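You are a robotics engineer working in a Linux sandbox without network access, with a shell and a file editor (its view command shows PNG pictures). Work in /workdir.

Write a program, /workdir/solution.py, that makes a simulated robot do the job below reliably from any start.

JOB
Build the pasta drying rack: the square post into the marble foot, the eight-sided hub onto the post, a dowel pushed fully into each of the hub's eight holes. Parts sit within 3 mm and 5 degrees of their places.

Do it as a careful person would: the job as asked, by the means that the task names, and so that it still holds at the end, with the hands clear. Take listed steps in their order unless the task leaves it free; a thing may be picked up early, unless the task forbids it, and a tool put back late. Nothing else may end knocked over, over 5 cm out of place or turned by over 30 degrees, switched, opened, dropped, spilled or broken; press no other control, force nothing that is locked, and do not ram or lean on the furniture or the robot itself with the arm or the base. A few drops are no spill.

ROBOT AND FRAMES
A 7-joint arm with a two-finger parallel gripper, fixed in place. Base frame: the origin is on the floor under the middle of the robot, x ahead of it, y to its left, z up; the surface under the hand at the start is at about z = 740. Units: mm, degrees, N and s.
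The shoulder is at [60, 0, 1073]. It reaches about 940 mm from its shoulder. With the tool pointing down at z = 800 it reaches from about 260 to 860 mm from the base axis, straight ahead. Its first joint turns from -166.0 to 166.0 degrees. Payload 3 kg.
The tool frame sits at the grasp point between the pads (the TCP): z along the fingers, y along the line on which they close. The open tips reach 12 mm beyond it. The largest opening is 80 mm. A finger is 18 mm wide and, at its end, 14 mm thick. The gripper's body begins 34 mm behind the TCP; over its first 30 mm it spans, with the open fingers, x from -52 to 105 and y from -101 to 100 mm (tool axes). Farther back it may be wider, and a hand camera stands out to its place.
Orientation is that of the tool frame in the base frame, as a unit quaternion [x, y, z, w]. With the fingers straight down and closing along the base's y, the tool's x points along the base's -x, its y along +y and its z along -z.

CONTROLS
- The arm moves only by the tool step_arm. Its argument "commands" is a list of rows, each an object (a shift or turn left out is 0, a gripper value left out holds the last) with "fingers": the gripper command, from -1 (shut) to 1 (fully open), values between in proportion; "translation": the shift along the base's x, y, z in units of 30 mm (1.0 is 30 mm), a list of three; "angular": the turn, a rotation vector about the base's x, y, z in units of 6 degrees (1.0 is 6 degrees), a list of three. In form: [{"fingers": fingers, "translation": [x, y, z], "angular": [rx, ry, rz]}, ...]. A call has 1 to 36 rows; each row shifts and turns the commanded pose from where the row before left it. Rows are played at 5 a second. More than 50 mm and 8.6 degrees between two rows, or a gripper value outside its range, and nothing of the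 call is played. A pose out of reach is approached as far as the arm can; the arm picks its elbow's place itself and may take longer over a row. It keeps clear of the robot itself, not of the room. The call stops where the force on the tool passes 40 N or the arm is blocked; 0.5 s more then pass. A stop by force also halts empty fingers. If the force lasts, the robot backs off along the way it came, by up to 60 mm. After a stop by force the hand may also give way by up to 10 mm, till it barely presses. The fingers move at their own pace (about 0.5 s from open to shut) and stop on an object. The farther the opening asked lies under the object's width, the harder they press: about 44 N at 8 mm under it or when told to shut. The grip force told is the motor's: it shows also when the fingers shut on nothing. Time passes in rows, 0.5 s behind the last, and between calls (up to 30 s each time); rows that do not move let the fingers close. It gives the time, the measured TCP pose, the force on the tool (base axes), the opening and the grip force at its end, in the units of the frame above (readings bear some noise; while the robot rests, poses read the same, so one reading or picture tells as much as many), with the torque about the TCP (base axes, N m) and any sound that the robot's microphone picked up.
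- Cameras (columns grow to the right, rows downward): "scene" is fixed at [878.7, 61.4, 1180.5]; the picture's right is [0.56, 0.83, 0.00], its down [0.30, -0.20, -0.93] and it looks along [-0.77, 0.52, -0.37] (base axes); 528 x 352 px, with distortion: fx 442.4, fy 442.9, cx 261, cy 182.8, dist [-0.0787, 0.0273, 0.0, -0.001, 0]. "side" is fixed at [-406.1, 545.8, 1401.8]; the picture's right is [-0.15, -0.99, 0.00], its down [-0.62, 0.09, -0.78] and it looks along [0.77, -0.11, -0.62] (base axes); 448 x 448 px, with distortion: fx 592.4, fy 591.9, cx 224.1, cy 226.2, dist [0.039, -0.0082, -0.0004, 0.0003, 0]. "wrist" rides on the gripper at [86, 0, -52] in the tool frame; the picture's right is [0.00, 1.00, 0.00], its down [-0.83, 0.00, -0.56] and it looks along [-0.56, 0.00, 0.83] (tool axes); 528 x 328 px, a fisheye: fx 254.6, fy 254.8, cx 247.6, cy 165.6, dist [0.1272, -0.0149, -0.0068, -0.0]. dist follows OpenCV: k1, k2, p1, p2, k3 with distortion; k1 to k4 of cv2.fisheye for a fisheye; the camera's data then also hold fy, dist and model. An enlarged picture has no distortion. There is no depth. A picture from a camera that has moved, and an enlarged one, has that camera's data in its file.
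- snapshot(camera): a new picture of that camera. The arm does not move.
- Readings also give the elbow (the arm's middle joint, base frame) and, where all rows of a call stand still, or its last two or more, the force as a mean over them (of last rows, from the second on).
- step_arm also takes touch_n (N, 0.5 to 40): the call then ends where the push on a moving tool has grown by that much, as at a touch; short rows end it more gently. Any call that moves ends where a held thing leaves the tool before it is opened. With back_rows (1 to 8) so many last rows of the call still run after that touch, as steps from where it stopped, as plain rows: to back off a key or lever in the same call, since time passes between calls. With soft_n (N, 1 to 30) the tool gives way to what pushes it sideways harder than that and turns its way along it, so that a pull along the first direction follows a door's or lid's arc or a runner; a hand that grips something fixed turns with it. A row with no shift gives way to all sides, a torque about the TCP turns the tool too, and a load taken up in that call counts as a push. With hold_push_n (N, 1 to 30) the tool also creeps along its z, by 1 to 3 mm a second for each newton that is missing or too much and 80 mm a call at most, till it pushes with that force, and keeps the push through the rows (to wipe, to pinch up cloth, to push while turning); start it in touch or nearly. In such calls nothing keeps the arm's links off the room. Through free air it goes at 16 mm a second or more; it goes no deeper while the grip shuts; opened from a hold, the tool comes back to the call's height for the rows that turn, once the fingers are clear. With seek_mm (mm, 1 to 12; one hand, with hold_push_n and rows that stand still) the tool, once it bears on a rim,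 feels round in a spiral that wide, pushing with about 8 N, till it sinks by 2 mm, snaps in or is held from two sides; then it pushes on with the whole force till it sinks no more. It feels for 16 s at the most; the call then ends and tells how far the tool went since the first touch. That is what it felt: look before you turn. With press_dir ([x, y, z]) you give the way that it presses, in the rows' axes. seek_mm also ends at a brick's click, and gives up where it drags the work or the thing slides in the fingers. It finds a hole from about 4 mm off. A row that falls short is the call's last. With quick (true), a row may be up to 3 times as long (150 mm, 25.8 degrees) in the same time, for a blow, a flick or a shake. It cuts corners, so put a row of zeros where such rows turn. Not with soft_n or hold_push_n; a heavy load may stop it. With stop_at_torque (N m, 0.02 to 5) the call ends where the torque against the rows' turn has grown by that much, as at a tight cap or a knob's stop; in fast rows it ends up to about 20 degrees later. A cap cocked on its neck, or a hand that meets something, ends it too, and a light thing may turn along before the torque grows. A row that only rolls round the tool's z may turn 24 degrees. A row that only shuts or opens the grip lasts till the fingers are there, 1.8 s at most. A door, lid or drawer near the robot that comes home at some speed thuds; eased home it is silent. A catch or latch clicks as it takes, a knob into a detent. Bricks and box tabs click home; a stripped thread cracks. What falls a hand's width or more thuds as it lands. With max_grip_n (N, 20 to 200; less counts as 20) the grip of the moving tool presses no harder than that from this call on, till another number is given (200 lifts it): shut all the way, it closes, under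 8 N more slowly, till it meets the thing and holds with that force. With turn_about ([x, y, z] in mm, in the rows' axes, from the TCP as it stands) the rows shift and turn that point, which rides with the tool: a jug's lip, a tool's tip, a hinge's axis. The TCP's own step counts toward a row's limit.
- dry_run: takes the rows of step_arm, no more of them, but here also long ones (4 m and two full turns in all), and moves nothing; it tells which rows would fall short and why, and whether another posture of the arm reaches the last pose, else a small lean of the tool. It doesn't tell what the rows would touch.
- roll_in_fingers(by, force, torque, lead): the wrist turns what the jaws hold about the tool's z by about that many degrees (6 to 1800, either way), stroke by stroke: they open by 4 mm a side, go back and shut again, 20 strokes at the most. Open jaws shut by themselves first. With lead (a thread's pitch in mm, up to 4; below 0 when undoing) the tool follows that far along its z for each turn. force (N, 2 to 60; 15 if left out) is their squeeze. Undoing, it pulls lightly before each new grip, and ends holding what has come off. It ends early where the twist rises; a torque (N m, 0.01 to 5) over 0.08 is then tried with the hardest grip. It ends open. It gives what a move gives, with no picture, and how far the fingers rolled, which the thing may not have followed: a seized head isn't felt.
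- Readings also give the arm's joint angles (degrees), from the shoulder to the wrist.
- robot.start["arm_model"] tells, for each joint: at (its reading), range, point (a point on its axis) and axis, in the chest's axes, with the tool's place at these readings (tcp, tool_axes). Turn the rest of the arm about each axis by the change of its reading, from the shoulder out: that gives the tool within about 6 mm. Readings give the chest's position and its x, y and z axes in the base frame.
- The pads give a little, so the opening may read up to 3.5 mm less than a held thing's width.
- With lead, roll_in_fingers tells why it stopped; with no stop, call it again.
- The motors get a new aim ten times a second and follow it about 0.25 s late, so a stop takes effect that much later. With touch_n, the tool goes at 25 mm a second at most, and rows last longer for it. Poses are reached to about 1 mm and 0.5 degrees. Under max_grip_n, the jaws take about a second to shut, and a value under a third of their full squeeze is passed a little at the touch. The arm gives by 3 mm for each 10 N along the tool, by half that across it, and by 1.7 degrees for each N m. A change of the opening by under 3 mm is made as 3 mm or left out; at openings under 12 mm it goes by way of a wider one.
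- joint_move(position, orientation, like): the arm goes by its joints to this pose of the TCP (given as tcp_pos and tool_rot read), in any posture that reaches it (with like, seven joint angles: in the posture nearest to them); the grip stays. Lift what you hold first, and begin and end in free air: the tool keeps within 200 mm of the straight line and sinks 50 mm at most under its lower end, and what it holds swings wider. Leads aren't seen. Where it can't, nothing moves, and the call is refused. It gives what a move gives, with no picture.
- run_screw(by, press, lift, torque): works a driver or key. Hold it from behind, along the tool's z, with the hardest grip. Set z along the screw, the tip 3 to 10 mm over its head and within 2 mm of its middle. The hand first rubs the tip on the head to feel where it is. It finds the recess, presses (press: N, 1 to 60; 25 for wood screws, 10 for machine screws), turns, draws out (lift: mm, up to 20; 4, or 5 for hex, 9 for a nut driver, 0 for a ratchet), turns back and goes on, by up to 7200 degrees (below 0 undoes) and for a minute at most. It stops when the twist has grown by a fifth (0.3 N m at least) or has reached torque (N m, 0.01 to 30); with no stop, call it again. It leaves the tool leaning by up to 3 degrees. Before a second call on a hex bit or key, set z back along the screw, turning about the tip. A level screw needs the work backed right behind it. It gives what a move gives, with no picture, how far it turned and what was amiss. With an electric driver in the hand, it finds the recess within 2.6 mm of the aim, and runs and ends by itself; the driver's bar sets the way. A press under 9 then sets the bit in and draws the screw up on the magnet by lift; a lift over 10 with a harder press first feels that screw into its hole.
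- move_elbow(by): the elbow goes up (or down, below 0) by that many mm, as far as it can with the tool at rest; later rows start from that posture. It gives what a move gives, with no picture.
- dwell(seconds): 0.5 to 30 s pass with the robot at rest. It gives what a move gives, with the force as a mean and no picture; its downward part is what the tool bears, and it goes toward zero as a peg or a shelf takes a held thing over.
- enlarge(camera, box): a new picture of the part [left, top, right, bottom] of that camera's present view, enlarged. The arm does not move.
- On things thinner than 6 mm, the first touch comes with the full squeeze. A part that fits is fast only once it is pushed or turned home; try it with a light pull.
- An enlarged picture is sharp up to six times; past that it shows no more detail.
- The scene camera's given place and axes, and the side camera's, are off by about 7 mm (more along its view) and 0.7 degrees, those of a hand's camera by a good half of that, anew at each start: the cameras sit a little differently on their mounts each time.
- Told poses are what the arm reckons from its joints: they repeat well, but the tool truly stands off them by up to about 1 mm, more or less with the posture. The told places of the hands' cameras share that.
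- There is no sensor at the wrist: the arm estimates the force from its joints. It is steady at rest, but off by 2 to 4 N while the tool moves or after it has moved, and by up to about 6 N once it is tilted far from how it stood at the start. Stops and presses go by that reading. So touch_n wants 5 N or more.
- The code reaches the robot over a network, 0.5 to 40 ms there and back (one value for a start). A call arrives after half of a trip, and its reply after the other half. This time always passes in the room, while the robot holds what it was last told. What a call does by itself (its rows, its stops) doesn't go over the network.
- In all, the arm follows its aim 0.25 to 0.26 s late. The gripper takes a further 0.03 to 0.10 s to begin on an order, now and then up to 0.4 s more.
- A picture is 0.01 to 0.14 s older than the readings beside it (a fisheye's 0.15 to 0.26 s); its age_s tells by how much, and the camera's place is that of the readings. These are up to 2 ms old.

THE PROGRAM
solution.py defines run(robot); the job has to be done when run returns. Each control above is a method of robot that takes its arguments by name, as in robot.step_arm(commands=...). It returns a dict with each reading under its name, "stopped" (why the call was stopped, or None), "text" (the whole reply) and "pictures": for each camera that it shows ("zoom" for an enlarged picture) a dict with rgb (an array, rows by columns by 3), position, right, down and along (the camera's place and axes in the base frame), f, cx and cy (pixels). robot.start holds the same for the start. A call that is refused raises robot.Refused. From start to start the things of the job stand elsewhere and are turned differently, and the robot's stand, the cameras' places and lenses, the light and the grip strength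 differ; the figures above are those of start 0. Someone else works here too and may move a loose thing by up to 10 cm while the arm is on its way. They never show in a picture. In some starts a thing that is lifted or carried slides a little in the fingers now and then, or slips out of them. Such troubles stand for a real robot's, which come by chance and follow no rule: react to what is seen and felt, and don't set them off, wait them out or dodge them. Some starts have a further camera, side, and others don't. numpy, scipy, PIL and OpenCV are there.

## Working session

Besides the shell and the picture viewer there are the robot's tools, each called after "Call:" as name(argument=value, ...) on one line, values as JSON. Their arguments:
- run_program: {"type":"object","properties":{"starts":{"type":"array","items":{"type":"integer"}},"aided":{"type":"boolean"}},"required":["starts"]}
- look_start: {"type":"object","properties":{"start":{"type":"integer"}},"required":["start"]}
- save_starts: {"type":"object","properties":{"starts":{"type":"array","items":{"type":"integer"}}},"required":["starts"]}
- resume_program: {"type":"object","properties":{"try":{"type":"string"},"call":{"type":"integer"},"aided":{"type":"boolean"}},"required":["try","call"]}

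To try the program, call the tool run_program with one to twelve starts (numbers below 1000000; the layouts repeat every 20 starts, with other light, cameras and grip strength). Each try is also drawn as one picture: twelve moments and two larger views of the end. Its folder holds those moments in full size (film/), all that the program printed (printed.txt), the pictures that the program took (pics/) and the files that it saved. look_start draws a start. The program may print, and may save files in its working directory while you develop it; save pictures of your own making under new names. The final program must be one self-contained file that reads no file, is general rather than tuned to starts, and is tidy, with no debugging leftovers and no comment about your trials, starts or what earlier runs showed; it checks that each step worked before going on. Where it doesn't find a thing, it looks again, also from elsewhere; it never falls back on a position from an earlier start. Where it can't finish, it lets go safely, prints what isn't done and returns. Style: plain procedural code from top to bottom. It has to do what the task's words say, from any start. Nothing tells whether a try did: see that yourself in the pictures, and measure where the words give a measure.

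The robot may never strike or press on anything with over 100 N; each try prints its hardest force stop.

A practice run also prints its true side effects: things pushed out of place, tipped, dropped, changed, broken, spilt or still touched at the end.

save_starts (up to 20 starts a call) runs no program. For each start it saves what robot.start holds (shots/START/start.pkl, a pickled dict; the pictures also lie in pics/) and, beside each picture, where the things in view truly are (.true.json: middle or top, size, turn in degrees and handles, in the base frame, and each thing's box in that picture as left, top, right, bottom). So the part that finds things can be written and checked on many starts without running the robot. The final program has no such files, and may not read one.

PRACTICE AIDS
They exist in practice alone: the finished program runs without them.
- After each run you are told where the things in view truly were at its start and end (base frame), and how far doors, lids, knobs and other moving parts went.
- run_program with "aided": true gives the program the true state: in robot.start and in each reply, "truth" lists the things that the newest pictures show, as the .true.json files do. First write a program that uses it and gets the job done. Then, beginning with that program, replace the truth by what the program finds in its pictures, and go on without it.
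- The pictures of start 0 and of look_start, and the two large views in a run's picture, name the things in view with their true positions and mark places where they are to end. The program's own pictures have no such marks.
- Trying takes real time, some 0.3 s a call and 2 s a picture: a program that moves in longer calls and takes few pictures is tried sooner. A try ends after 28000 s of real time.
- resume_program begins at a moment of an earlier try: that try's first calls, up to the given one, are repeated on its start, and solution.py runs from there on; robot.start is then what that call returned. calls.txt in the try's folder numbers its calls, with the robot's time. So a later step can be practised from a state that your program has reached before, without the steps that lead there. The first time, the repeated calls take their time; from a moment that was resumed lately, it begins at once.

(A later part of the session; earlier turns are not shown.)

```bash
cd /workdir; cat src/30_vision.py
```

```text
# ---------------------------------------------------------------- pictures

def make_view(picture):
    """A picture with its camera's data."""
    told = pose(picture["position"], np.column_stack([picture["right"], picture["down"], picture["along"]]))
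    rgb = picture["rgb"].astype(np.float32)
    return SimpleNamespace(
        told=told, camera=told, rgb=rgb, smooth=cv2.GaussianBlur(rgb, (0, 0), 0.9),
        focal=np.array([picture["f"], picture.get("fy", picture["f"])]),
        centre=np.array([picture["cx"], picture["cy"]]), size=np.array(rgb.shape[1::-1]),
        model=picture.get("model"), dist=picture.get("dist"), tcp=told, boxes=[], beads=np.zeros((0, 4)))


def screened(view, beads):
    """The view, with these beads known to stand in the way."""
    if view is not None:
        view.beads = np.vstack([view.beads, beads])
    return view


def project(view, points):
    c = (np.asarray(points, float) - view.camera[:3, 3]) @ view.camera[:3, :3]
    if view.model == "fisheye":
        k = view.dist
        r = np.maximum(np.linalg.norm(c[..., :2], axis=-1, keepdims=True), 1e-9)
        t = np.minimum(np.arctan2(r, c[..., 2:]), 1.45)
        flat = c[..., :2] / r * t * (1 + t ** 2 * (k[0] + t ** 2 * (k[1] + t ** 2 * (k[2] + t ** 2 * k[3]))))
    else:
        flat = c[..., :2] / np.maximum(c[..., 2:], 1e-3)
    return flat * view.focal + view.centre


def in_picture(view, pixels, margin=3):
    return ((pixels > margin) & (pixels < view.size - 1 - margin)).all(-1)


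def sample(image, pixels):
    pixels = np.clip(pixels, -1e4, 1e4).astype(np.float32)
    return cv2.remap(image, pixels[..., 0], pixels[..., 1], cv2.INTER_LINEAR, borderMode=cv2.BORDER_REPLICATE)


def past_beads(eye, points, beads):
    """Which points the eye sees past the beads."""
    length = np.linalg.norm(points - eye, axis=1, keepdims=True)
    middles = beads[:, :3] - eye
    along = (points - eye) / length @ middles.T
    return ~(((middles ** 2).sum(1) - along ** 2 < beads[:, 3] ** 2) & (along > 0) & (along < length)).any(1)


def unblocked(view, points):
    """Which points the camera sees past the fingers and what they hold."""
    free = past_beads(view.camera[:3, 3], points, view.beads)
    eye = place(inverse(view.tcp), view.camera[:3, 3])
    rays = place(inverse(view.tcp), points) - eye
    for box in view.boxes:
        shares = (box - eye)[:, None] / np.where(abs(rays) < 1e-9, 1e-9, rays)
        free &= shares.min(0).max(1) > np.minimum(shares.max(0).min(1), 1)
    return free


# ---------------------------------------------------------------- the parts' edges

def line_edge(a, b, count):
    points = np.linspace(a, b, count + 2)[1:-1]
    return points, np.tile(unit(np.subtract(b, a)), (count, 1))


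def polygon_edge(sides, half, z, count):
    """Points, tangents and outward normals of a level regular polygon."""
    normals = np.repeat([heading(360 * i / sides) for i in range(sides)], count, 0)
    tangents = np.cross(Z, normals)
    along = np.tile(np.linspace(-0.8, 0.8, count), sides)[:, None] * half * np.tan(np.pi / sides)
    return normals * half + tangents * along + Z * z, tangents, normals


def circle_edge(middle, u, v, radius, count):
    a = np.arange(count)[:, None] * 2 * np.pi / count
    normals = np.cos(a) * u + np.sin(a) * v
    return middle + radius * normals, np.cos(a) * v - np.sin(a) * u, normals


def facing(eye, edge):
    """The cosine under which the eye sees the face at each point of an edge."""
    return (unit(eye - edge[0]) * edge[2]).sum(1)


def pick(edge, chosen):
    return edge[0][chosen], edge[1][chosen]


def join(edges):
    return np.vstack([e[0] for e in edges]), np.vstack([e[1] for e in edges])


def foot_edges(eye):
    top = polygon_edge(4, COLLAR_HALF - 0.25, COLLAR_TOP, 10)
    base = polygon_edge(4, COLLAR_HALF - 0.25, MARBLE_TOP, 5)
    rim = circle_edge(Z * (MARBLE_TOP - 1.0), X, Y, FOOT_RADIUS - 0.6, 48)
    return join([polygon_edge(4, SOCKET_HALF, COLLAR_TOP, 14), pick(top, facing(eye, top) < -0.05),
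                 pick(base, facing(eye, base) > 0.15), pick(rim, facing(eye, rim) < -0.2)])


def hub_edges(eye):
    top = polygon_edge(8, HUB_HALF - 0.1, HUB_TOP - 0.1, 10)
    under = polygon_edge(8, HUB_HALF - 0.1, HUB_UNDERSIDE + 0.3, 6)
    knob = np.array([[0, 0, z, KNOB_RADIUS + 3] for z in (HUB_TOP + 2, HUB_TOP + 10, KNOB_TOP - 8)])
    side = facing(eye, top)
    edges = [pick(top, ((side < -0.03) | (side > 0.25)) & past_beads(eye, top[0], knob)),
             pick(under, facing(eye, under) > 0.15), circle_edge(Z * KNOB_TOP, X, Y, KNOB_RADIUS - 3.0, 20)]
    for k in range(8):
        out = heading(45 * k)
        middle = out * HUB_HALF + Z * HOLE_HEIGHT
        if unit(eye - middle) @ out > 0.3:
            edges.append(circle_edge(middle, np.cross(Z, out), Z, HOLE_RADIUS, 14))
    return join(edges)


def collar_edges(eye):
    """The outline of the square collar under the hub, as far as it shows beneath the octagon."""
    bottom = polygon_edge(4, COLLAR_HALF, 0.0, 14)
    edges = [pick(bottom, facing(eye, bottom) > 0.1)]
    for k in range(4):
        if (eye @ heading(90 * k) > COLLAR_HALF) != (eye @ heading(90 * k + 90) > COLLAR_HALF):
            corner = heading(90 * k + 45) * COLLAR_HALF * np.sqrt(2)
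            edges.append(line_edge(corner, corner + Z * HUB_UNDERSIDE, 14))
    points, tangents = join(edges)
    crossing = points + (eye - points) * (HUB_UNDERSIDE - points[:, 2:]) / (eye[2] - points[:, 2:])
    return pick((points, tangents), np.linalg.norm(crossing[:, :2], axis=1) > 1.1 * HUB_HALF)


def post_edges(eye):
    """The outline of the post, whose edges are rounded."""
    half = np.array([POST_HALF, POST_HALF, POST_LENGTH / 2])
    edges = []
    for i, j, k, count, rounding in ((0, 1, 2, 80, 1.2), (0, 2, 1, 12, 3.0), (1, 2, 0, 12, 3.0)):
        for si, sj in ((1, 1), (1, -1), (-1, 1), (-1, -1)):
            if (si * eye[i] > half[i]) != (sj * eye[j] > half[j]):
                corner = np.zeros(3)
                corner[[i, j]] = si * (half[i] - rounding), sj * (half[j] - rounding)
                along = np.eye(3)[k]
                out = unit(np.cross(along, eye - corner))
                corner = corner + out * rounding * np.sign(out @ corner)
                edges.append(line_edge(corner - along * (half[k] - 2), corner + along * (half[k] - 2), count))
    return join(edges)


def lying_post_edges(eye):
    """The post with its x up. Its side lies in shadow, so the top face's edge shows better than the lower one."""
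    edge = post_edges(eye)
    lower = (edge[0][:, 0] < 0) & (abs(edge[1][:, 2]) > 0.5)
    if not lower.any():
        return edge
    upper, half = np.array([1, np.sign(eye[1]), 0]) * (POST_HALF - 0.5), Z * (POST_LENGTH / 2 - 2)
    kept = (abs(eye[1]) > 0.3 * eye[0]) & (np.arange(len(lower)) % 2 == 0)
    return join([line_edge(upper - half, upper + half, 80), pick(edge, ~lower | kept)])


def stand_edges(eye):
    """The foot's edges that show past the post standing in it, and the lower part of that post."""
    post = in_socket(np.eye(4))
    points, tangents = post_edges(place(inverse(post), eye))
    sides, foot = (place(post, points), tangents @ post[:3, :3].T), foot_edges(eye)
    return join([pick(foot, past_beads(eye, foot[0], beads_at(POST, post))),
                 pick(sides, abs(sides[0][:, 2] - COLLAR_TOP - 35) < 30)])


def dowel_edges(eye):
    """The outline of a dowel, whose ends are chamfered."""
    chamfer = 1.5
    half = DOWEL_LENGTH / 2
    toward, across = level(eye), np.cross(Z, level(eye))
    lean = min(DOWEL_RADIUS / np.hypot(eye[0], eye[1]), 0.9)
    edges = []
    for s in (1, -1):
        side = DOWEL_RADIUS * (lean * toward + s * np.sqrt(1 - lean ** 2) * across)
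        edges.append(line_edge(side - Z * (half - 2), side + Z * (half - 2), 80))
        height = s * eye[2] - half
        inset = 0 if abs(height) < np.hypot(eye[0], eye[1]) else chamfer
        rim = circle_edge(Z * s * (half - inset), toward, across, DOWEL_RADIUS - chamfer + inset, 40)
        edges.append(pick(rim, rim[2] @ toward * np.sign(height) < -0.3))
    return join(edges)


def spoke_edges(eye):
    """The outline of a dowel as far as it stands out of the hub."""
    edge = dowel_edges(eye)
    return pick(edge, edge[0][:, 2] > 2 * HOLE_DEPTH - DOWEL_LENGTH / 2)


def end_edges(model):
    """Of a bar's edges, those that run across it."""
    def edges(eye):
        edge = model(eye)
        return pick(edge, abs(edge[1][:, 2]) < 0.5)
    return edges


# ---------------------------------------------------------------- fitting edges

def expected_edges(view, model, T):
    """The model's edge points that the view should show: in the base frame, in pixels, and their normals."""
    eye = view.camera[:3, 3]
    points, tangents = model(place(inverse(T), eye))
    points, tangents = place(T, points), tangents @ T[:3, :3].T
    pixels = project(view, points)
    shown = in_picture(view, pixels) & unblocked(view, points)
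    normals = unit(project(view, points + 0.1 * tangents) - pixels)[:, ::-1] * [1, -1]
    return points[shown], pixels[shown], normals[shown]


def match_edges(view, model, T, reach):
    """Looks for the strongest edge within reach (mm) of each expected edge point."""
    points, pixels, normals = expected_edges(view, model, T)
    if len(points) == 0:
        return None
    scale = view.focal[0] / np.linalg.norm(points - view.camera[:3, 3], axis=1)
    span = np.maximum(reach * scale, 2.0)[:, None]
    steps = np.arange(-np.ceil(span.max()) - 1, np.ceil(span.max()) + 1.1, 0.5)
    line = pixels[:, None] + normals[:, None] * steps[:, None]
    sideways = (normals[:, ::-1] * [1, -1])[:, None]
    profile = sum(sample(view.smooth, line + k * sideways) for k in (-1.5, 0, 1.5)) / 3
    slope = np.linalg.norm(profile[:, 2:] - profile[:, :-2], axis=2)
    steps = steps[1:-1]
    peaks = (slope[:, 1:-1] >= slope[:, :-2]) & (slope[:, 1:-1] > slope[:, 2:]) & (abs(steps[1:-1]) <= span)
    weight = np.sqrt(slope[:, 1:-1]) * peaks * np.exp(-0.5 * (steps[1:-1] / span) ** 2)
    best = weight.argmax(1) + 1
    a, b, c = (slope[np.arange(len(points)), best + k] for k in (-1, 0, 1))
    offset = steps[best] + 0.5 * np.clip(0.5 * (a - c) / np.minimum(a - 2 * b + c, -1e-6), -1, 1)
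    found = (weight.max(1) > 0) & (b > 3.0)
    return SimpleNamespace(view=view, points=points, normals=normals, scale=scale, offset=offset, found=found,
                           pixels=pixels + offset[:, None] * normals)


def fit(views, model, start, shift_sd, turn_sd, reaches=(3.0, 2.0, 1.2, 0.7, 0.5), pivot=(0, 0, 0)):
    """The pose near start at which the model's edges lie on the pictures' edges, and the share that do.

    shift_sd and turn_sd tell how far it may differ from start along and about the part's own axes.
    """
    sd = np.r_[np.broadcast_to(shift_sd, 3), np.broadcast_to(turn_sd, 3)].astype(float)
    pivot = np.array(pivot, float)

    def moved(x):
        return start @ pose(x[:3] + pivot, turn(x[3:])) @ pose(-pivot)

    x = np.zeros(6)
    for reach in reaches:
        matches = [m for m in (match_edges(v, model, moved(x), reach) for v in views) if m]
        if sum(m.found.sum() for m in matches) < 12:
            return start, 0.0
        local = [place(inverse(moved(x)), m.points[m.found]) for m in matches]
        noise = np.concatenate([np.maximum(0.35, 0.2 * reach * m.scale[m.found]) for m in matches])

        def misses(x):
            T = moved(x)
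            return np.concatenate([((project(m.view, place(T, p)) - m.pixels[m.found]) * m.normals[m.found]).sum(1)
                                   for m, p in zip(matches, local)]) / noise

        for _ in range(4):
            r = misses(x)
            J = np.column_stack([(misses(x + 0.01 * e) - r) / 0.01 for e in np.eye(6)])
            w = 0.1 / (1 + (r / 2) ** 2) ** 2
            x = x - np.linalg.solve(J.T @ (J * w[:, None]) + np.diag(sd ** -2), J.T @ (w * r) + x / sd ** 2)
    return moved(x), agreement(views, model, moved(x), 0.3 * len(views))


def agreement(views, model, T, tolerance=0.3, fewest=30):
    """The share of the expected edge points that have an edge within the tolerance (mm, or 0.7 pixels)."""
    matches = [m for m in (match_edges(v, model, T, 3 * tolerance) for v in views) if m]
    hits = sum((m.found & (abs(m.offset) < np.maximum(0.7, tolerance * m.scale))).sum() for m in matches)
    return hits / max(sum(len(m.points) for m in matches), fewest)


def level_grid(reach, step):
    ticks = np.arange(-reach, reach + 0.1, step)
    return np.array([(a, b, 0) for a in ticks for b in ticks])


def edge_field(view, T, step):
    """Which way and how much the picture's colour changes, blurred to suit a search round T by steps (mm)."""
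    blur = max(0.9, 0.6 * step * view.focal[0] / apart(T, view.camera))
    soft = cv2.GaussianBlur(np.sqrt(view.rgb + 10), (0, 0), blur)
    dx, dy = (cv2.Sobel(soft, -1, *d, scale=blur / 8) for d in ((1, 0), (0, 1)))
    return np.dstack([(dx * dx).sum(2), (dx * dy).sum(2), (dy * dy).sum(2)])


def edge_scores(view, field, points, normals, shifts):
    """For each shift of the points, how clearly the picture has edges there with these normals (0 to 1)."""
    if len(points) < 4:
        return np.zeros(len(shifts))
    pixels = project(view, points + shifts[:, None])
    g, (nx, ny) = sample(field, pixels), normals.T
    across = g[..., 0] * nx ** 2 + 2 * g[..., 1] * nx * ny + g[..., 2] * ny ** 2
    total = g[..., 0] + g[..., 2] + 1e-9
    clear = (across / total) ** 4 * np.sqrt(total / (total + 0.3)) * in_picture(view, pixels, 1)
    return clear.sum(1) / max(len(points), 15)


def best_shift(view, model, guesses, shifts, step):
    """Tries each guessed pose with each shift. Gives the one whose edges match the picture best."""
    field = edge_field(view, guesses[0], step)
    best, best_score = guesses[0], 0.0
    for T in guesses:
        points, _, normals = expected_edges(view, model, T)
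        scores = edge_scores(view, field, points[::2], normals[::2], shifts)
        if scores.max() > best_score:
            best, best_score = shifted(T, shifts[scores.argmax()]), scores.max()
    return best


def slide_to_ends(views, part, T, slides):
    """Slides a bar along its length to where its ends show best and its sides stop."""
    along = T[:3, 2]
    shifts, scores = slides[:, None] * along, -0.1 * abs(slides) / abs(slides).max()
    for view in views:
        field = edge_field(view, T, 1.0)
        points, _, normals = expected_edges(view, end_edges(part.edges), T)
        scores = scores + edge_scores(view, field, points, normals, shifts)
        points, _, normals = expected_edges(view, part.edges, T)
        z = (points - T[:3, 3]) @ along
        last = abs(abs(z) - part.length / 2 + 11) < 8
        beyond = points[last] + np.sign(z[last, None]) * along * 22
        scores = scores + 0.5 * (edge_scores(view, field, points[last], normals[last], shifts)
                                 - edge_scores(view, field, beyond, normals[last], shifts))
    return shifted(T, shifts[scores.argmax()])


def roughness(view, part, T):
    """The share of a bar's length on which its colour changes in steps, unlike smooth wood's."""
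    points = np.linspace(*ends(T, part.length - 16), int(part.length / 2))
    points = points + unit(view.camera[:3, 3] - points) * part.width / 2
    pixels = project(view, points)
    shown = in_picture(view, pixels) & unblocked(view, points)
    shade = np.log(sample(view.smooth, pixels[None])[0].mean(1) + 15)
    steps = abs(np.diff(shade))[shown[1:] & shown[:-1]]
    return (steps > 0.1).sum() / max(len(steps), 10)


# ---------------------------------------------------------------- spotting parts

MAP_STEP = 2.0


def top_map(view, middle, radius, z):
    """The picture laid onto the level plane at height z: its colours, where they are known, and the points."""
    ticks = np.arange(-radius, radius + 0.1, MAP_STEP)
    gx, gy = np.meshgrid(middle[0] + ticks, middle[1] + ticks)
    points = np.dstack([gx, gy, np.full_like(gx, z)])
    pixels = project(view, points)
    known = in_picture(view, pixels, 1)
    known[known] = unblocked(view, points[known])
    return sample(view.smooth, pixels), known, points


def strongest(score, count, spacing):
    """The cells of the highest separate peaks."""
    score = score.astype(np.float32)
    cells = []
    for _ in range(count):
        row, column = np.unravel_index(score.argmax(), score.shape)
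        if score[row, column] <= 0:
            break
        cells.append((row, column))
        cv2.circle(score, (int(column), int(row)), int(spacing / MAP_STEP), 0, -1)
    return cells


def find_blocks(view, part, middle, radius, floor):
    """Poses of the brown blobs that look like the foot or the hub, the likeliest first."""
    size, height, period = (HUB_HALF, HUB_TOP, 45) if part is HUB else (COLLAR_HALF, 45.0, 90)
    colours, known, points = top_map(view, middle, radius, floor + height)
    red, green, blue = np.log(colours + 12).transpose(2, 0, 1)
    brown = (np.clip(np.minimum(red - green, 2 * (green - blue)), 0, 0.45) * known).astype(np.float32)
    blobs = (cv2.GaussianBlur(brown, (0, 0), 0.6 * size / MAP_STEP)
             - cv2.GaussianBlur(brown, (0, 0), 1.5 * size / MAP_STEP))
    found = []
    for cell in strongest(blobs - 0.03, 5, 60):
        guesses = [upright(np.r_[points[cell][:2], floor], yaw) for yaw in np.arange(0, period, 7.5)]
        T = best_shift(view, part.edges, guesses, level_grid(15, 2.5), 2.5)
        found.append(fit([view], part.edges, T, (10, 10, 6), (0.5, 0.5, 8)))
    return [T for T, quality in sorted(found, key=lambda item: -item[1]) if quality > 0.45]


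def find_bars(view, middle, radius, z, length, width, count):
    """Poses of level, light wooden bars of about this size, the clearest first."""
    colours, known, points = top_map(view, middle, radius, z)
    if known.sum() < 100:
        return []
    wood = ((colours[..., 0] - colours[..., 2]) / np.median(colours[known].mean(1))).astype(np.float32)
    side = wood.shape[0]
    flank, cells = int(round((0.75 * width + 5) / MAP_STEP)), int(length / MAP_STEP) | 1
    best, best_angle = np.zeros_like(wood), np.zeros_like(wood)
    for angle in np.arange(0, 180, 2.5):
        M = cv2.getRotationMatrix2D(((side - 1) / 2, (side - 1) / 2), angle, 1)
        valid = cv2.warpAffine(known.astype(np.float32), M, (side, side))
        patch = cv2.blur(cv2.warpAffine(wood, M, (side, side)), (3, max(1, int(width / 4)) | 1))
        ridge = patch - np.maximum(np.roll(patch, flank, 0), np.roll(patch, -flank, 0))
        ridge = valid * np.tanh(np.maximum(ridge, 0) / 0.25)
        beyond = cv2.blur(ridge, (7, 1))
        beyond = np.roll(beyond, cells // 2 + 5, 1) + np.roll(beyond, -(cells // 2 + 5), 1)
        score = cv2.blur(ridge, (cells, 1), borderType=cv2.BORDER_CONSTANT) - 0.2 * beyond
        score = cv2.warpAffine(score, M, (side, side), flags=cv2.INTER_LINEAR | cv2.WARP_INVERSE_MAP)
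        best_angle[score > best] = angle
        best = np.maximum(best, score)
    bars = []
    while len(bars) < count and best.max() > 0.4:
        cell = np.unravel_index(best.argmax(), best.shape)
        bars.append(pose(points[cell], axes(heading(best_angle[cell]), Z)))
        parallel = abs(wrap(best_angle - best_angle[cell], 180)) < 20
        best[(distance_to_segment(points, *ends(bars[-1], 1.3 * length)) < width) & parallel] = 0
    return bars
```

```bash
cd /workdir; cat src/35_room.py src/40_find.py
```

```text
# ---------------------------------------------------------------- keeping clear

def bead_ring(count, radius, z, size, first=0.0):
    return [[*(heading(first + 360 * i / count) * radius + Z * z), size] for i in range(count)]


def bead_row(length, size, count):
    return [[0, 0, z, size] for z in np.linspace(size - length / 2, length / 2 - size, count)]


# Each part with its edges, how far a fit may shift and turn it as it lies, the share of its edges that must be
# seen, the beads (middle and radius) that stand for its body, and the fingers' opening on it and round it.
FOOT = SimpleNamespace(
    name="foot", edges=foot_edges, shift_sd=(5, 5, 3), turn_sd=(0.3, 0.3, 5), least=0.72,
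    beads=np.array(bead_ring(40, 75, 24.5, 6) + bead_ring(12, 50, 14, 16) + bead_ring(4, 21, 49, 8, 45)))
STAND = SimpleNamespace(
    name="foot with the post", edges=stand_edges, shift_sd=(5, 5, 3), turn_sd=(0.3, 0.3, 5), least=0.62,
    beads=FOOT.beads)
POST = SimpleNamespace(
    name="post", edges=lying_post_edges, shift_sd=(1, 5, 5), turn_sd=(3, 0.3, 0.5), least=0.62,
    beads=np.array(bead_row(POST_LENGTH + 12, 16, 28)), length=POST_LENGTH, width=2 * POST_HALF, opening=40.0)
HUB = SimpleNamespace(
    name="hub", edges=hub_edges, shift_sd=(5, 5, 3), turn_sd=(1, 1, 4), least=0.68,
    beads=np.array(bead_ring(16, 31, 40, 13) + bead_ring(4, 18, 9, 12, 45) + bead_ring(8, 9, 74, 4)
                   + [[0, 0, 22, 26], [0, 0, 52, 14], [0, 0, 64, 14]]), width=2 * KNOB_RADIUS, opening=46.0)
DOWEL = SimpleNamespace(
    name="dowel", edges=dowel_edges, shift_sd=(3, 4, 4), turn_sd=(3, 0.5, 0.01), least=0.72,
    beads=np.array(bead_row(DOWEL_LENGTH + 4, DOWEL_RADIUS, 32)), length=DOWEL_LENGTH, width=2 * DOWEL_RADIUS,
    opening=20.0)
SPOKE = SimpleNamespace(edges=spoke_edges, length=DOWEL_LENGTH)


def beads_at(part, T):
    return np.column_stack([place(T, part.beads[:, :3]), part.beads[:, 3]])


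def beads_of(things):
    return np.vstack([[[0, 0, 0, 0]]] + [beads_at(part, T) for part, T in things])


def spokes(scene):
    """The dowels in the hub."""
    return [(DOWEL, scene.hub @ T) for T in scene.filled.values()]


def obstacles(scene, but=None):
    """The beads of all known things, but for any that has the given pose."""
    things = [(FOOT, scene.foot), (POST, scene.post), (HUB, scene.hub)] + [(DOWEL, T) for T in scene.loose]
    return beads_of([(part, T) for part, T in things + spokes(scene)
                     if T is not None and (but is None or apart(T, but) > 1)])


def hand_clearance(T, opening, load, beads, table):
    """The least distance from the hand, and what it holds, to the beads and the table."""
    boxes = np.concatenate([HAND + [[-2], [2]], finger_boxes(opening)])
    local = place(inverse(T), beads[:, :3])[:, None]
    outside = np.linalg.norm(np.maximum(np.maximum(boxes[:, 0] - local, local - boxes[:, 1]), 0), axis=2)
    gap = min((outside - beads[:, 3:]).min(), (boxes * T[2, :3]).min(1).sum(1).min() + T[2, 3] - table)
    if load:
        held = beads_at(load.part, T @ load.held)
        gap = min(gap, (np.linalg.norm(held[:, None, :3] - beads[:, :3], axis=2) - held[:, 3:] - beads[:, 3]).min())
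    return gap


def arm_clearance(arm, joints, beads, table):
    """The least distance from the wrist and the forearm to the beads, or to small things on the table."""
    T, points, directions = chain(arm, joints)
    elbow, wrist, forearm, bulge = points[3], points[5], directions[4], points[5] + 82 * directions[5]
    links = [(place(T, -Z * 140), place(T, -Z * 225), 58), (place(T, -Z * WRIST_BEHIND), wrist, 62),
             (wrist, bulge, 66), (bulge, wrist - 210 * forearm, 58), (wrist - 200 * forearm, elbow, 70)]
    return min(min((distance_to_segment(beads[:, :3], a, b) - beads[:, 3]).min(), min(a[2], b[2]) - table - 30) - size
               for a, b, size in links)


def rehearse(arm, scene, path, joints, opening, load, but=None):
    """Follows the path in thought. Gives the least clearance on it and the joint angles at its end."""
    beads, least = obstacles(scene, but), np.inf
    for T in path:
        joints = solve(arm, T, joints)
        if joints is None or abs(joints[2]) > 50:
            return -np.inf, None
        least = min(least, hand_clearance(T, opening, load, beads, scene.table),
                    arm_clearance(arm, joints, beads, scene.table) - 4)
    return least, joints


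def best_posture(arm, scene, path, opening, load=None, but=None):
    """The joint angles from which the path is best followed, or None, and their merit (up to about 30)."""
    best, best_merit = None, -np.inf
    stretch = min(stretch_left(arm, T) for T in path)
    for joints in postures(arm, path[0]) if stretch > 1 else []:
        gap, last = rehearse(arm, scene, path, joints, opening, load, but)
        if gap > 0:
            room = min(joint_room(arm, joints), joint_room(arm, last), stretch)
            merit = min(room, 20) - 0.3 * abs(joints[2]) + 0.3 * min(gap, 30)
            if merit > best_merit:
                best, best_merit = joints, merit
    return best, best_merit


def way_up(arm, scene, T, joints, opening, load, inward=None):
    """The corners of a way from the pose up into the free air, the joint angles there, and its clearance.

    Nothing is known of what stands beyond the parts, so from far out the way leads toward the robot first.
    On it the last joint turns away from its stop.
    """
    roll = np.clip(joints[6], *(arm.range[6] + [28, -35])) - joints[6]
    drift = (toward_robot(arm, T) if inward is None else inward) * np.clip(distance_out(arm, T) - 520, 0, 200)
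    away = np.zeros(3) if scene.foot is None else level(T[:3, 3] - scene.foot[:3, 3])
    height = max(scene.table + FREE_HEIGHT - T[2, 3], 0)
    best = [], None, -np.inf
    for aside in (0, 40, 80, 120):
        for climb, share in ((80, 1), (20, 1), (120, 1), (height, 0)):
            corner = shifted(T, share * drift + aside * away + Z * min(climb, height))
            corner = corner @ upright((0, 0, 0), roll * share * np.linalg.norm(drift) / 200)
            top = shifted(T, drift + aside * away + Z * height) @ upright((0, 0, 0), roll)
            gap, last = rehearse(arm, scene, straight(T, corner, 25) + straight(corner, top, 25), joints, opening, load)
            if gap > best[2] + 2:
                best = [corner, top], last, gap
            if gap > 10:
                return best
    return best


def rise(arm, scene, inward=None):
    """Takes the hand up into the free air, feeling its way where there is little room."""
    corners, _, gap = way_up(arm, scene, arm.aim, arm.joints, arm.opening, arm.load, inward)
    for T in corners or [shifted(arm.aim, Z * max(scene.table + FREE_HEIGHT - arm.aim[2, 3], 0))]:
        if apart(T, arm.aim) > 1:
            move(arm, T, 30 if gap > 5 else 5, **({} if gap > 5 else {"touch_n": 10}))


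def travel(arm, scene, T, joints, inward=None):
    """Takes the hand to the pose: straight if it is near and the way is clear, else over everything."""
    if apart(arm.aim, T) < 220 and np.linalg.norm(difference(arm.aim, T)[1]) < 75:
        gap, last = rehearse(arm, scene, straight(arm.aim, T, 25), arm.joints, arm.opening, arm.load)
        if gap > 10 and abs(last - joints).max() < 25:
            return move(arm, T)
    corners, high_joints, gap = way_up(arm, scene, T, joints, arm.opening, arm.load, inward)
    if gap < 0:
        raise Trouble("there is no clear way")
    rise(arm, scene)
    jump(arm, corners[1], high_joints)
    if apart(corners[0], arm.aim) > 5:
        move(arm, corners[0])
    move(arm, T, 20)


def visit(arm, scene, choices):
    """Takes the hand to the first of these poses that it can reach with room to spare. Tells whether it did."""
    for T in choices:
        if apart(T, arm.aim) < 5 and np.linalg.norm(difference(arm.aim, T)[1]) < 3:
            return True
        joints, merit = best_posture(arm, scene, [T], arm.opening, arm.load)
        if merit > 15 and way_up(arm, scene, T, joints, arm.opening, arm.load)[2] > 8:
            travel(arm, scene, T, joints)
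            return True
    return False


# ---------------------------------------------------------------- finding and measuring

def fit_bar(views, part, T, shift_sd, turn_sd, slides, pivot=(0, 0, 0)):
    """Fits a post or dowel. Gives its pose, the share of its edges seen, and whether an end was made out.

    Only by an end that was made out is it slid along its length, and only within the range of slides.
    """
    fixed = np.broadcast_to(shift_sd, 3) * [1, 1, 0.005]
    T, _ = fit(views, part.edges, T, fixed, turn_sd, (3.0, 3.0, 2.0, 1.0), pivot)
    slid = slide_to_ends(views, part, T, np.arange(slides[0], slides[1] + 0.1, 1.0))
    slid, quality = fit(views, part.edges, slid, shift_sd, turn_sd, (1.5, 1.0, 0.7, 0.5), pivot)
    if max(agreement([view], end_edges(part.edges), slid, 0.6, 10) for view in views) > 0.45:
        return slid, quality, True
    return *fit(views, part.edges, T, fixed, turn_sd, (0.7, 0.5), pivot), False


def fit_lying_bar(view, part, guess, slack):
    """Like fit_bar, for a bar that lies within slack (mm) of the guess. Only smooth wood counts."""
    guesses = [turned(guess, Z * angle, guess[:3, 3]) for angle in np.arange(-4, 4.1, 0.8)]
    T = best_shift(view, part.edges, guesses, np.arange(-slack, slack + 0.1)[:, None] * level(guess[:3, 1]), 1.0)
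    T, quality, end_seen = fit_bar([view], part, T, part.shift_sd, part.turn_sd, (-24, 24))
    return T, quality * (roughness(view, part, T) < 0.2), end_seen


def locate(view, part, guess, slack):
    """The part's pose, within slack (mm) of the guess, or None if the picture doesn't show it there."""
    if view is None:
        return None
    if part is POST or part is DOWEL:
        T, quality, end_seen = fit_lying_bar(view, part, guess, slack)
        quality *= end_seen
    else:
        guesses = [turned(guess, Z * angle, guess[:3, 3]) for angle in (0, -2, 2)]
        T = best_shift(view, part.edges, guesses, level_grid(slack, 1.5), 1.5)
        T, quality = fit([view], part.edges, T, part.shift_sd, part.turn_sd)
    return T if quality > part.least else None


def view_of(arm, part, T, border):
    return close_view(arm, beads_at(part, T)[:, :3], part.beads[:, 3].min() + border)


def measure(arm, part, guess, behind=()):
    """Measures a part that should be in view at the guessed pose, maybe partly behind other things."""
    T = locate(screened(view_of(arm, part, guess, 20), beads_of(behind)), part, guess, 12)
    if T is None:
        raise Trouble(f"the {part.name} isn't where it was")
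    return T


def along_ray(first, second, part, T, spot, pitches):
    """Settles what a first view of a bar leaves open, its distance and its pitch, by a second view."""
    ray = unit(spot - first.camera[:3, 3])
    guesses = [turned(T, unit(np.cross(ray, T[:3, 2])) * pitch, spot) for pitch in pitches]
    return best_shift(second, part.edges, guesses, np.arange(-21, 21.1, 1.5)[:, None] * ray, 1.0)


def lookouts(arm, scene, spot, floor):
    """Takes the hand to one high place after another, first over the spot, and yields where it looks."""
    side = azimuth(spot - arm.points[0])
    reach = np.clip(np.linalg.norm((spot - arm.points[0])[:2]), 480, 740)
    height = max(scene.table + FREE_HEIGHT + 100 - floor, 440)
    for swing, nearer in ((0, 0), (-18, 0), (18, 0), (0, 170), (-40, 60), (40, 60), (-70, 100), (70, 100)):
        middle = np.r_[arm.points[0, :2], floor] + heading(side + swing) * (reach - nearer)
        choices = [looking_at(arm, middle, hanging(side + swing + camera_side, tilt), height, 10)
                   for camera_side, tilt in ((0, -25), (-30, -25), (0, -35), (0, -45), (-90, -25), (180, -15))]
        if visit(arm, scene, choices):
            yield middle


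def search(arm, scene, part, spot, floor, count=1, last_seen=()):
    """Looks for so many parts of a kind on a level floor, near the spot first. Gives the poses of those found."""
    found = []
    for middle in lookouts(arm, scene, spot, floor):
        view = wide_view(arm)
        if part is POST:
            guesses = find_bars(view, middle, 450, floor + POST_HALF, POST_LENGTH, POST.width, 5)
        elif part is DOWEL:
            guesses = find_bars(view, middle, 450, floor + DOWEL_ON_REST, DOWEL_LENGTH, DOWEL.width, 16)
        else:
            guesses = find_blocks(view, part, middle, 450, floor)
        for guess in guesses + [T for T in last_seen if T is not None]:
            if all(apart(guess, other) > 12 for other in found):
                T = locate(view_of(arm, part, guess, 30), part, guess, 9)
                if T is not None and all(apart(T, other) > 9 for other in found):
                    ray, lower = T[:3, 3] - view.camera[:3, 3], floor + DOWEL_ON_REST - T[2, 3]
                    found.append(shifted(T, ray * lower / ray[2]) if part is DOWEL and abs(lower) < 7 else T)
            if len(found) == count:
                return found
    return found


def find(arm, scene, part, spot, last_seen=None):
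    found = search(arm, scene, part, spot, scene.table, 1, [last_seen])
    if not found:
        raise Trouble(f"the {part.name} is nowhere to be seen")
    return found[0]


def solve_mount(views, foot):
    """The mount's error and the foot's pose that best explain all views, and the worst view's misfit (mm)."""
    error = inverse(views[0].told) @ views[0].camera
    x = np.r_[error[:3, 3], rotvec(error[:3, :3]), foot[:3, 3], azimuth(foot[:3, 0]), np.zeros(3 * len(views))]
    matches = [match_edges(view, foot_edges, view.foot, 0.5) for view in views]
    local = [place(inverse(m.view.foot), m.points[m.found]) for m in matches]

    def misses(x):
        parts = [x[:3] / [4, 4, 8], x[3:6] / 0.6, [(x[8] - TABLE) / 3], x[10:] / 0.15]
        for k, (m, points) in enumerate(zip(matches, local)):
            m.view.camera = m.view.told @ pose(x[:3], turn(x[3:6]))
            pixels = project(m.view, place(upright(x[6:9] + x[10 + 3 * k:13 + 3 * k], x[9]), points))
            parts.append(np.arcsinh(((pixels - m.pixels[m.found]) * m.normals[m.found]).sum(1)))
        return np.concatenate(parts)

    x = least_squares(misses, x, max_nfev=40).x
    return pose(x[:3], turn(x[3:6])), upright(x[6:9], x[9]), np.linalg.norm(x[10:].reshape(-1, 3), axis=1).max()


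def calibrate(arm, scene):
    """Learns how the hand camera sits on its mount, by looking at the foot from several sides."""
    inward = azimuth(toward_robot(arm, scene.foot))
    views = []
    for side, tilt, roll, distance, raised in ((180, -20, 0, 300, 12), (180, -20, 0, 170, 0), (120, -5, 0, 175, -8),
                                               (60, -15, -15, 170, 10), (0, 22, 0, 200, 0), (-50, 0, 15, 170, 10),
                                               (0, 0, 0, 180, 0), (0, 0, 0, 330, 0)):
        T = looking_at(arm, place(scene.foot, Z * 50), hanging(inward + side, tilt, roll), distance, raised)
        if visit(arm, scene, [T]):
            view = view_of(arm, FOOT, scene.foot, 15)
            view.foot = locate(view, FOOT, scene.foot, 15)
            if view.foot is not None:
                views.append(view)
                scene.foot = view.foot
    if len(views) < 5:
        raise Trouble("the foot can't be seen from enough sides")
    mount_error, foot, misfit = solve_mount(views, scene.foot)
    if misfit > 2.0:
        raise Trouble("the views of the foot don't agree")
    arm.mount_error, arm.calibrated, scene.foot, scene.table = mount_error, True, foot, foot[2, 3]
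```

```bash
cd /workdir; cat src/45_grip.py src/50_post.py src/60_hub.py
```

```text
# ---------------------------------------------------------------- gripping

HOVER = 36.0


def bar_in_hand(pitch, offset, depth):
    """A bar between the pads, so deep beyond the TCP, with its z pitched from the tool's x toward the tool's z."""
    along = turn(-Y * pitch) @ X
    return pose(Z * depth + along * offset, axes(along, -Z))


def bar_grip(arm, bar, sign, lean, held):
    """A grip on a lying bar, with the hand leaning toward the robot, and the low way to it from that side."""
    inward = level(np.cross(bar[:3, 2], Z))
    inward *= 1 if inward @ toward_robot(arm, bar) > 0 else -1
    grip = pose(bar[:3, 3], axes(sign * bar[:3, 2], Z + inward * np.tan(np.radians(lean)))) @ inverse(held)
    path = [shifted(backed(grip, HOVER), inward * 80 + Z * 35), backed(grip, HOVER), grip]
    return SimpleNamespace(bar=bar, held=held, grip=grip, inward=inward, path=path, joints=None)


def can_follow(arm, scene, part, plan):
    """Whether the arm can get to a grip on a bar. Notes the posture for it in the plan."""
    plan.joints, plan.merit = best_posture(arm, scene, plan.path, part.opening, but=plan.bar)
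    return plan.joints is not None and way_up(
        arm, scene, plan.path[0], plan.joints, part.opening, None, plan.inward)[2] > 4


def close_in(arm, scene, part, plan):
    """Brings the hand over a bar, and measures the bar from two places on the way."""
    set_fingers(arm, part.opening)
    travel(arm, scene, plan.path[0], plan.joints, plan.inward)
    first = view_of(arm, part, plan.bar, 20)
    T, quality, end_seen = fit_lying_bar(first, part, plan.bar, 14)
    if quality > 0.5:
        move(arm, plan.path[1], 5, touch_n=9)
        second = view_of(arm, part, T, 16)
        T = along_ray(first, second, part, T, T[:3, 3], (0, -3, 3, -6, 6, -9, 9, -12, 12))
        T, quality, end_seen = fit_bar([first, second], part, T, 4, (3, 3, part.turn_sd[2]), (-24, 24))
    if quality < part.least or not end_seen:
        raise Trouble(f"the {part.name} isn't where it was")
    return T


def grasp(arm, part, grip, held):
    """Goes down onto a part, shuts the fingers and checks the grip. held is its pose in the tool frame."""
    move(arm, backed(grip, HOVER), 12)
    steer(arm, [backed(grip, HOVER - 3), backed(grip, HOVER - 6)])
    touched = glide(arm, arm.aim @ pose(Z * (HOVER - 6)), 4, touch_n=8)
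    if touched and apart(arm.tcp, grip) > 4:
        move(arm, backed(arm.aim, HOVER), 8)
        raise Trouble(f"the hand met something on its way to the {part.name}")
    set_fingers(arm, 0)
    if not -2.5 < arm.opening - part.width < 1.2:
        set_fingers(arm, part.opening)
        move(arm, backed(arm.aim, HOVER), 8)
        raise Trouble(f"the fingers didn't get hold of the {part.name}")
    miss = inverse(arm.tcp) @ grip
    held = pose(miss[:3, 3] * [1, 0, 1], turn(rotvec(miss[:3, :3]) * Y)) @ held
    arm.load = SimpleNamespace(part=part, held=held, roll=0.0, taken_at=arm.tcp, failures=0)


def load_views(arm, groups, border):
    """An enlarged picture of each group of points on what the hand holds."""
    views = [close_view(arm, place(arm.tcp @ arm.load.held, points), border) for points in groups]
    views = [from_hand(arm, view, arm.tcp) for view in views if view is not None]
    if not views:
        raise Trouble(f"the {arm.load.part.name} can't be seen in the hand")
    for view in views:
        view.beads = view.beads[:0]
    return views


def update_load(arm, T, quality):
    if quality < 0.5:
        raise Trouble(f"the {arm.load.part.name} can't be made out in the hand")
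    arm.load.held = inverse(arm.tcp) @ T


def look_at_held_bar(arm):
    """Measures how a bar lies between the pads, which leave it free to slide and swing in their plane."""
    part = arm.load.part
    for _ in range(3):
        before, gripped = arm.tcp @ arm.load.held, Z * inverse(arm.load.held)[2, 3]
        views = load_views(arm, [np.linspace(gripped, end[:3], 12) for end in part.beads[[0, -1]]], part.width / 2 + 6)
        fits = []
        for swing in (0, 3, -3, 6, -6, 10, -10):
            T = turned(before, arm.tcp[:3, 1] * swing, place(before, gripped))
            fits.append(fit_bar(views, part, T, (4, 0.5, 4), (0.5, 4, part.turn_sd[2]), (-15, 15), gripped))
            if fits[-1][1] > 0.88:
                break
        T, quality, _ = max(fits, key=lambda result: result[1] + 0.05 * result[2])
        update_load(arm, T, quality)
        if angle_between(before[:3, 2], T[:3, 2]) < 2.5:
            break


def seat(arm, home, depth, look):
    """Lowers the held part into a square fit of this depth and presses it home. Tells whether it went in.

    Where the part meets the rim, it is twisted under a light push till it sinks. If it doesn't, it is lifted,
    measured again by look, and tried a little to the side.
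    """
    def hand_at(gap, twist=0.0):
        aimed = turned(shifted(home, home[:3, :3] @ offset + Z * (depth + gap)), Z * twist, home[:3, 3])
        return aimed @ inverse(arm.load.held)

    def sunk():
        return depth - (arm.tcp @ arm.load.held - home)[2, 3]

    twists = np.copysign(1.5, arm.load.roll) * np.r_[-1, -2, -1:max(2, abs(arm.load.roll) / 1.5) + 1]
    for offset in sorted(level_grid(5, 2.5), key=np.linalg.norm)[:13]:
        look(arm)
        move(arm, hand_at(13), 5)
        steer(arm, [hand_at(10), hand_at(7), hand_at(4)])
        free = arm.force[2]
        glide(arm, shifted(arm.aim, -Z * (depth + 6)), 2.5, touch_n=12)
        entered = min(sunk(), 3) + 4
        for twist in twists:
            if sunk() < entered:
                press_down(arm, free + 8, 3, hand_at(0, twist))
        if sunk() >= entered:
            press_down(arm, free + 15, 20)
            if sunk() > 0.6 * depth:
                ease_off(arm, free)
                return True
        glide(arm, shifted(arm.aim, Z * (sunk() + 16)), 3)
    return False


def put_back(arm, scene):
    """Lays what the hand holds down where it was taken from."""
    spot, part = arm.load.taken_at, arm.load.part
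    joints, _ = best_posture(arm, scene, [shifted(spot, Z * 40)], arm.opening)
    if joints is None:
        raise Trouble("there is no way back")
    travel(arm, scene, shifted(spot, Z * 40), joints)
    glide(arm, spot, 3, touch_n=6)
    set_fingers(arm, part.opening)
    move(arm, backed(arm.aim, HOVER), 10)


# ---------------------------------------------------------------- the post

def plan_standing(arm, scene, held):
    """The best quarter turn for standing up the post so held, with the posture for it; None if there is none."""
    best, best_merit = None, -np.inf
    for quarter in range(4):
        low = in_socket(scene.foot, quarter) @ inverse(held)
        facing_out = -level(low[:3, 2]) @ toward_robot(arm, low)
        if facing_out > -0.35:
            path = [shifted(low, Z * (SOCKET_DEPTH + 60)), low, backed(low, 70)]
            joints, merit = best_posture(arm, scene, path, 50, but=scene.post)
            if merit + 15 * facing_out > best_merit:
                best, best_merit = (quarter, joints), merit + 15 * facing_out
    return best


def plan_post_grip(arm, scene):
    """The best grip on the lying post from which it can be stood up.

    Fingers that slant toward the end that will go down keep the wrist high at the foot. A leaning hand reaches
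    farther; the post then rolls toward the pads as they shut, though maybe not all the way. The room round the
    foot is meant for the rack and so is free: the hand keeps abreast of the foot if it can.
    """
    beads, plans, standing = obstacles(scene, scene.post), [], {}
    for sign, slant, offset, lean in product((1, -1), (20, 10, 0), range(0, 91, 15), range(0, 28, 3)):
        for depth in (6, 9, 12, 15):
            plan = bar_grip(arm, scene.post, sign, lean, bar_in_hand(180 - slant, offset, depth))
            stretch = stretch_left(arm, plan.grip)
            gap = hand_clearance(plan.grip, POST.opening, None, beads, scene.table) if stretch > 1 else 0
            if gap > 0:
                astray = abs((backed(plan.grip, 120) - scene.foot)[:3, 3] @ scene.post[:3, 2])
                merit = (2 * min(gap, 6) + 0.7 * min(stretch, 15) + 0.8 * min(lean, 9) + 0.2 * slant - 0.07 * offset
                         - 0.06 * depth ** 2 - 0.003 * max(astray - 40, 0) ** 2
                         - 15 * sum(apart(plan.grip, T) < 12 for T in scene.tried))
                plans.append((merit, (slant, offset), plan))
            if gap > 6 or stretch < -5:
                break
    best, best_merit = None, -np.inf
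    for merit, kind, plan in sorted(plans, key=lambda item: -item[0]):
        if merit > best_merit:
            if kind not in standing:
                standing[kind] = plan_standing(arm, scene, plan.held)
            if standing[kind] and can_follow(arm, scene, POST, plan):
                merit -= 0.2 * abs(plan.joints[2])
                best, best_merit = (plan, merit) if merit > best_merit else (best, best_merit)
    if best is None:
        raise Trouble("the post lies where the hand can't grip it")
    return best


def pick_post(arm, scene):
    for _ in range(3):
        plan = plan_post_grip(arm, scene)
        scene.post = close_in(arm, scene, POST, plan)
        if apart(scene.post, plan.bar) < 4:
            break
    scene.tried.append(plan.grip)
    grasp(arm, POST, scene.post @ inverse(plan.bar) @ plan.grip, plan.held)
    arm.load.roll = azimuth(Z @ (plan.grip @ plan.held)[:3, :3])
    scene.post = None
    move(arm, shifted(arm.aim, Z * 40), 5, touch_n=12)
    look_at_held_bar(arm)
    rise(arm, scene, plan.inward)


def look_at_socket(arm, scene, above, joints):
    """Measures the foot with the hand turned as it will be for the post, but off to the side nearer the robot."""
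    def shown(T):
        points = expected_edges(from_hand(arm, arm.lens, T), foot_edges, scene.foot)[0]
        return ((points[:, 2] > scene.foot[2, 3] + COLLAR_TOP - 5).sum() - 0.1 * apart(T, above)
                - 0.5 * max(distance_out(arm, T) - distance_out(arm, above) + 60, 0))

    back = -level(above[:3, 2])
    choices = [shifted(above, back * behind + np.cross(Z, back) * side)
               for side, behind in product((110, -110, 150, -150), (70, 110, 150))]
    for T in sorted(choices, key=lambda T: -shown(T)):
        gap, there = rehearse(arm, scene, straight(above, T), joints, arm.opening, arm.load)
        if gap > 10 and way_up(arm, scene, T, there, arm.opening, arm.load)[2] > 5:
            travel(arm, scene, T, there)
            scene.foot = measure(arm, FOOT, scene.foot)
            return
    raise Trouble("there is no room to look at the foot")


def stand_post(arm, scene):
    """Sets the held post into the foot."""
    plan = plan_standing(arm, scene, arm.load.held)
    if plan is None:
        raise Trouble("the post can't be stood up from this grip")
    quarter, joints = plan

    def hand_at(gap):
        return shifted(in_socket(scene.foot, quarter), Z * (SOCKET_DEPTH + gap)) @ inverse(arm.load.held)

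    look_at_socket(arm, scene, hand_at(60), joints)
    move(arm, hand_at(60), 20)
    move(arm, hand_at(25), 10)
    if not seat(arm, in_socket(scene.foot, quarter), SOCKET_DEPTH, look_at_held_bar):
        move(arm, shifted(arm.aim, Z * 50), 10)
        raise Trouble("the post didn't go into the foot")
    set_fingers(arm, 50)
    scene.post, scene.post_stands = in_socket(scene.foot, quarter), True
    move(arm, backed(arm.aim, 70), 10)
    scene.foot = measure(arm, STAND, scene.foot)
    scene.post = in_socket(scene.foot)


# ---------------------------------------------------------------- the hub

KNOB_GRIP = Z * 69.0


def look_at_held_hub(arm):
    """Measures how the hub hangs between the pads. Gives the picture."""
    view = load_views(arm, [HUB.beads[:, :3]], 16)[0]
    T = arm.tcp @ arm.load.held
    swings = [turned(T, arm.tcp[:3, 1] * angle, arm.tcp[:3, 3]) for angle in (0, -3, 3, -6, 6, -9, 9)]
    T = best_shift(view, hub_edges, swings, level_grid(6, 1.5) @ arm.tcp[:3, [0, 2, 1]].T, 1.0)
    update_load(arm, *fit([view], hub_edges, T, 3, 3, (2.0, 1.2, 0.7, 0.5, 0.3), KNOB_GRIP))
    return view


def pick_hub(arm, scene):
    """Takes the hub by its knob, with the camera low enough to see which way the square collar is turned."""
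    inward = azimuth(toward_robot(arm, scene.hub))
    set_fingers(arm, HUB.opening)
    for tilt, side in product((18, 8), (0, 30, -30, 60, -60, 90, -90, 135, -135, 180)):
        grip = pose(place(scene.hub, KNOB_GRIP), hanging(inward + side, tilt))
        merit = best_posture(arm, scene, [backed(grip, 80), grip], HUB.opening, but=scene.hub)[1]
        if merit > 18 and visit(arm, scene, [backed(grip, 80)]):
            break
    else:
        raise Trouble("the hub stands where the hand can't grip it")
    hub = scene.hub = measure(arm, HUB, scene.hub)
    grip = pose(place(hub, KNOB_GRIP), grip[:3, :3])
    grasp(arm, HUB, grip, inverse(grip) @ hub)
    scene.hub = None
    move(arm, shifted(arm.aim, Z * 70), 10)
    view = look_at_held_hub(arm)
    arm.load.held = max((arm.load.held @ upright((0, 0, 0), yaw) for yaw in (0, 45)),
                        key=lambda held: agreement([view], collar_edges, arm.tcp @ held, 0.5, 10))


def look_at_post_top(arm, scene, above, joints):
    """Measures the standing post past the held hub, from either side."""
    top, views = ends(scene.post, POST_LENGTH)[0], []
    for side in (75, -75):
        T = shifted(above, level(above[:3, 1]) * side)
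        gap, there = rehearse(arm, scene, straight(above, T), joints, arm.opening, arm.load)
        if gap > 5:
            travel(arm, scene, T, there)
            views.append(close_view(arm, np.array([top, top - Z * 60]), 28))
    if not views or any(view is None for view in views):
        raise Trouble("there is no room to look at the post")
    T = best_shift(views[0], post_edges, [scene.post], level_grid(9, 1.5), 1.0)
    T = along_ray(views[0], views[-1], POST, T, top, (0,)) if len(views) > 1 else T
    T, quality = fit(views, post_edges, T, 3, (1, 1, 0.5), pivot=-Z * POST_LENGTH / 2)
    if quality < 0.6:
        raise Trouble("the post isn't where it was")
    scene.post = T


def mount_hub(arm, scene):
    """Sets the held hub onto the post and presses both home."""
    def hand_at(quarter, gap):
        return shifted(on_post(scene.post, quarter), Z * (HUB_SOCKET + gap)) @ inverse(arm.load.held)

    plans = [best_posture(arm, scene, [hand_at(k, 40), hand_at(k, -HUB_SOCKET)], HUB.opening) for k in range(4)]
    quarter = max(range(4), key=lambda k: plans[k][1] - 8 * hand_at(k, 0)[:3, 2] @ toward_robot(arm, scene.post))
    if plans[quarter][0] is None:
        raise Trouble("the hub can't be taken to the post in this grip")
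    look_at_post_top(arm, scene, hand_at(quarter, 30), plans[quarter][0])
    move(arm, hand_at(quarter, 30), 15)
    if not seat(arm, on_post(scene.post, quarter), HUB_SOCKET, look_at_held_hub):
        move(arm, shifted(arm.aim, Z * 25), 5)
        arm.load.held = arm.load.held @ upright((0, 0, 0), 45)
        raise Trouble("the hub didn't go onto the post")
    scene.hub, scene.hub_on = arm.tcp @ arm.load.held, True
    set_fingers(arm, HUB.opening)
    move(arm, backed(arm.aim, 80), 10)
    scene.hub = measure(arm, HUB, scene.hub)
    if abs(scene.hub[2, 3] - scene.table - HUB_ON_POST) > 2.5:
        press_hub(arm, scene)


def press_hub(arm, scene):
    """Takes the hub by its knob again, from just above it, and presses harder."""
    grip = pose(place(scene.hub, KNOB_GRIP), arm.aim[:3, :3])
    grasp(arm, HUB, grip, inverse(grip) @ scene.hub)
    free = arm.force[2]
    press_down(arm, 30, 20)
    ease_off(arm, free)
    set_fingers(arm, HUB.opening)
    move(arm, backed(arm.aim, 80), 10)
    scene.hub = measure(arm, HUB, scene.hub)
    if scene.hub[2, 3] - scene.table - HUB_ON_POST > 3.5:
        print("The hub or the post stays a little high.")
```

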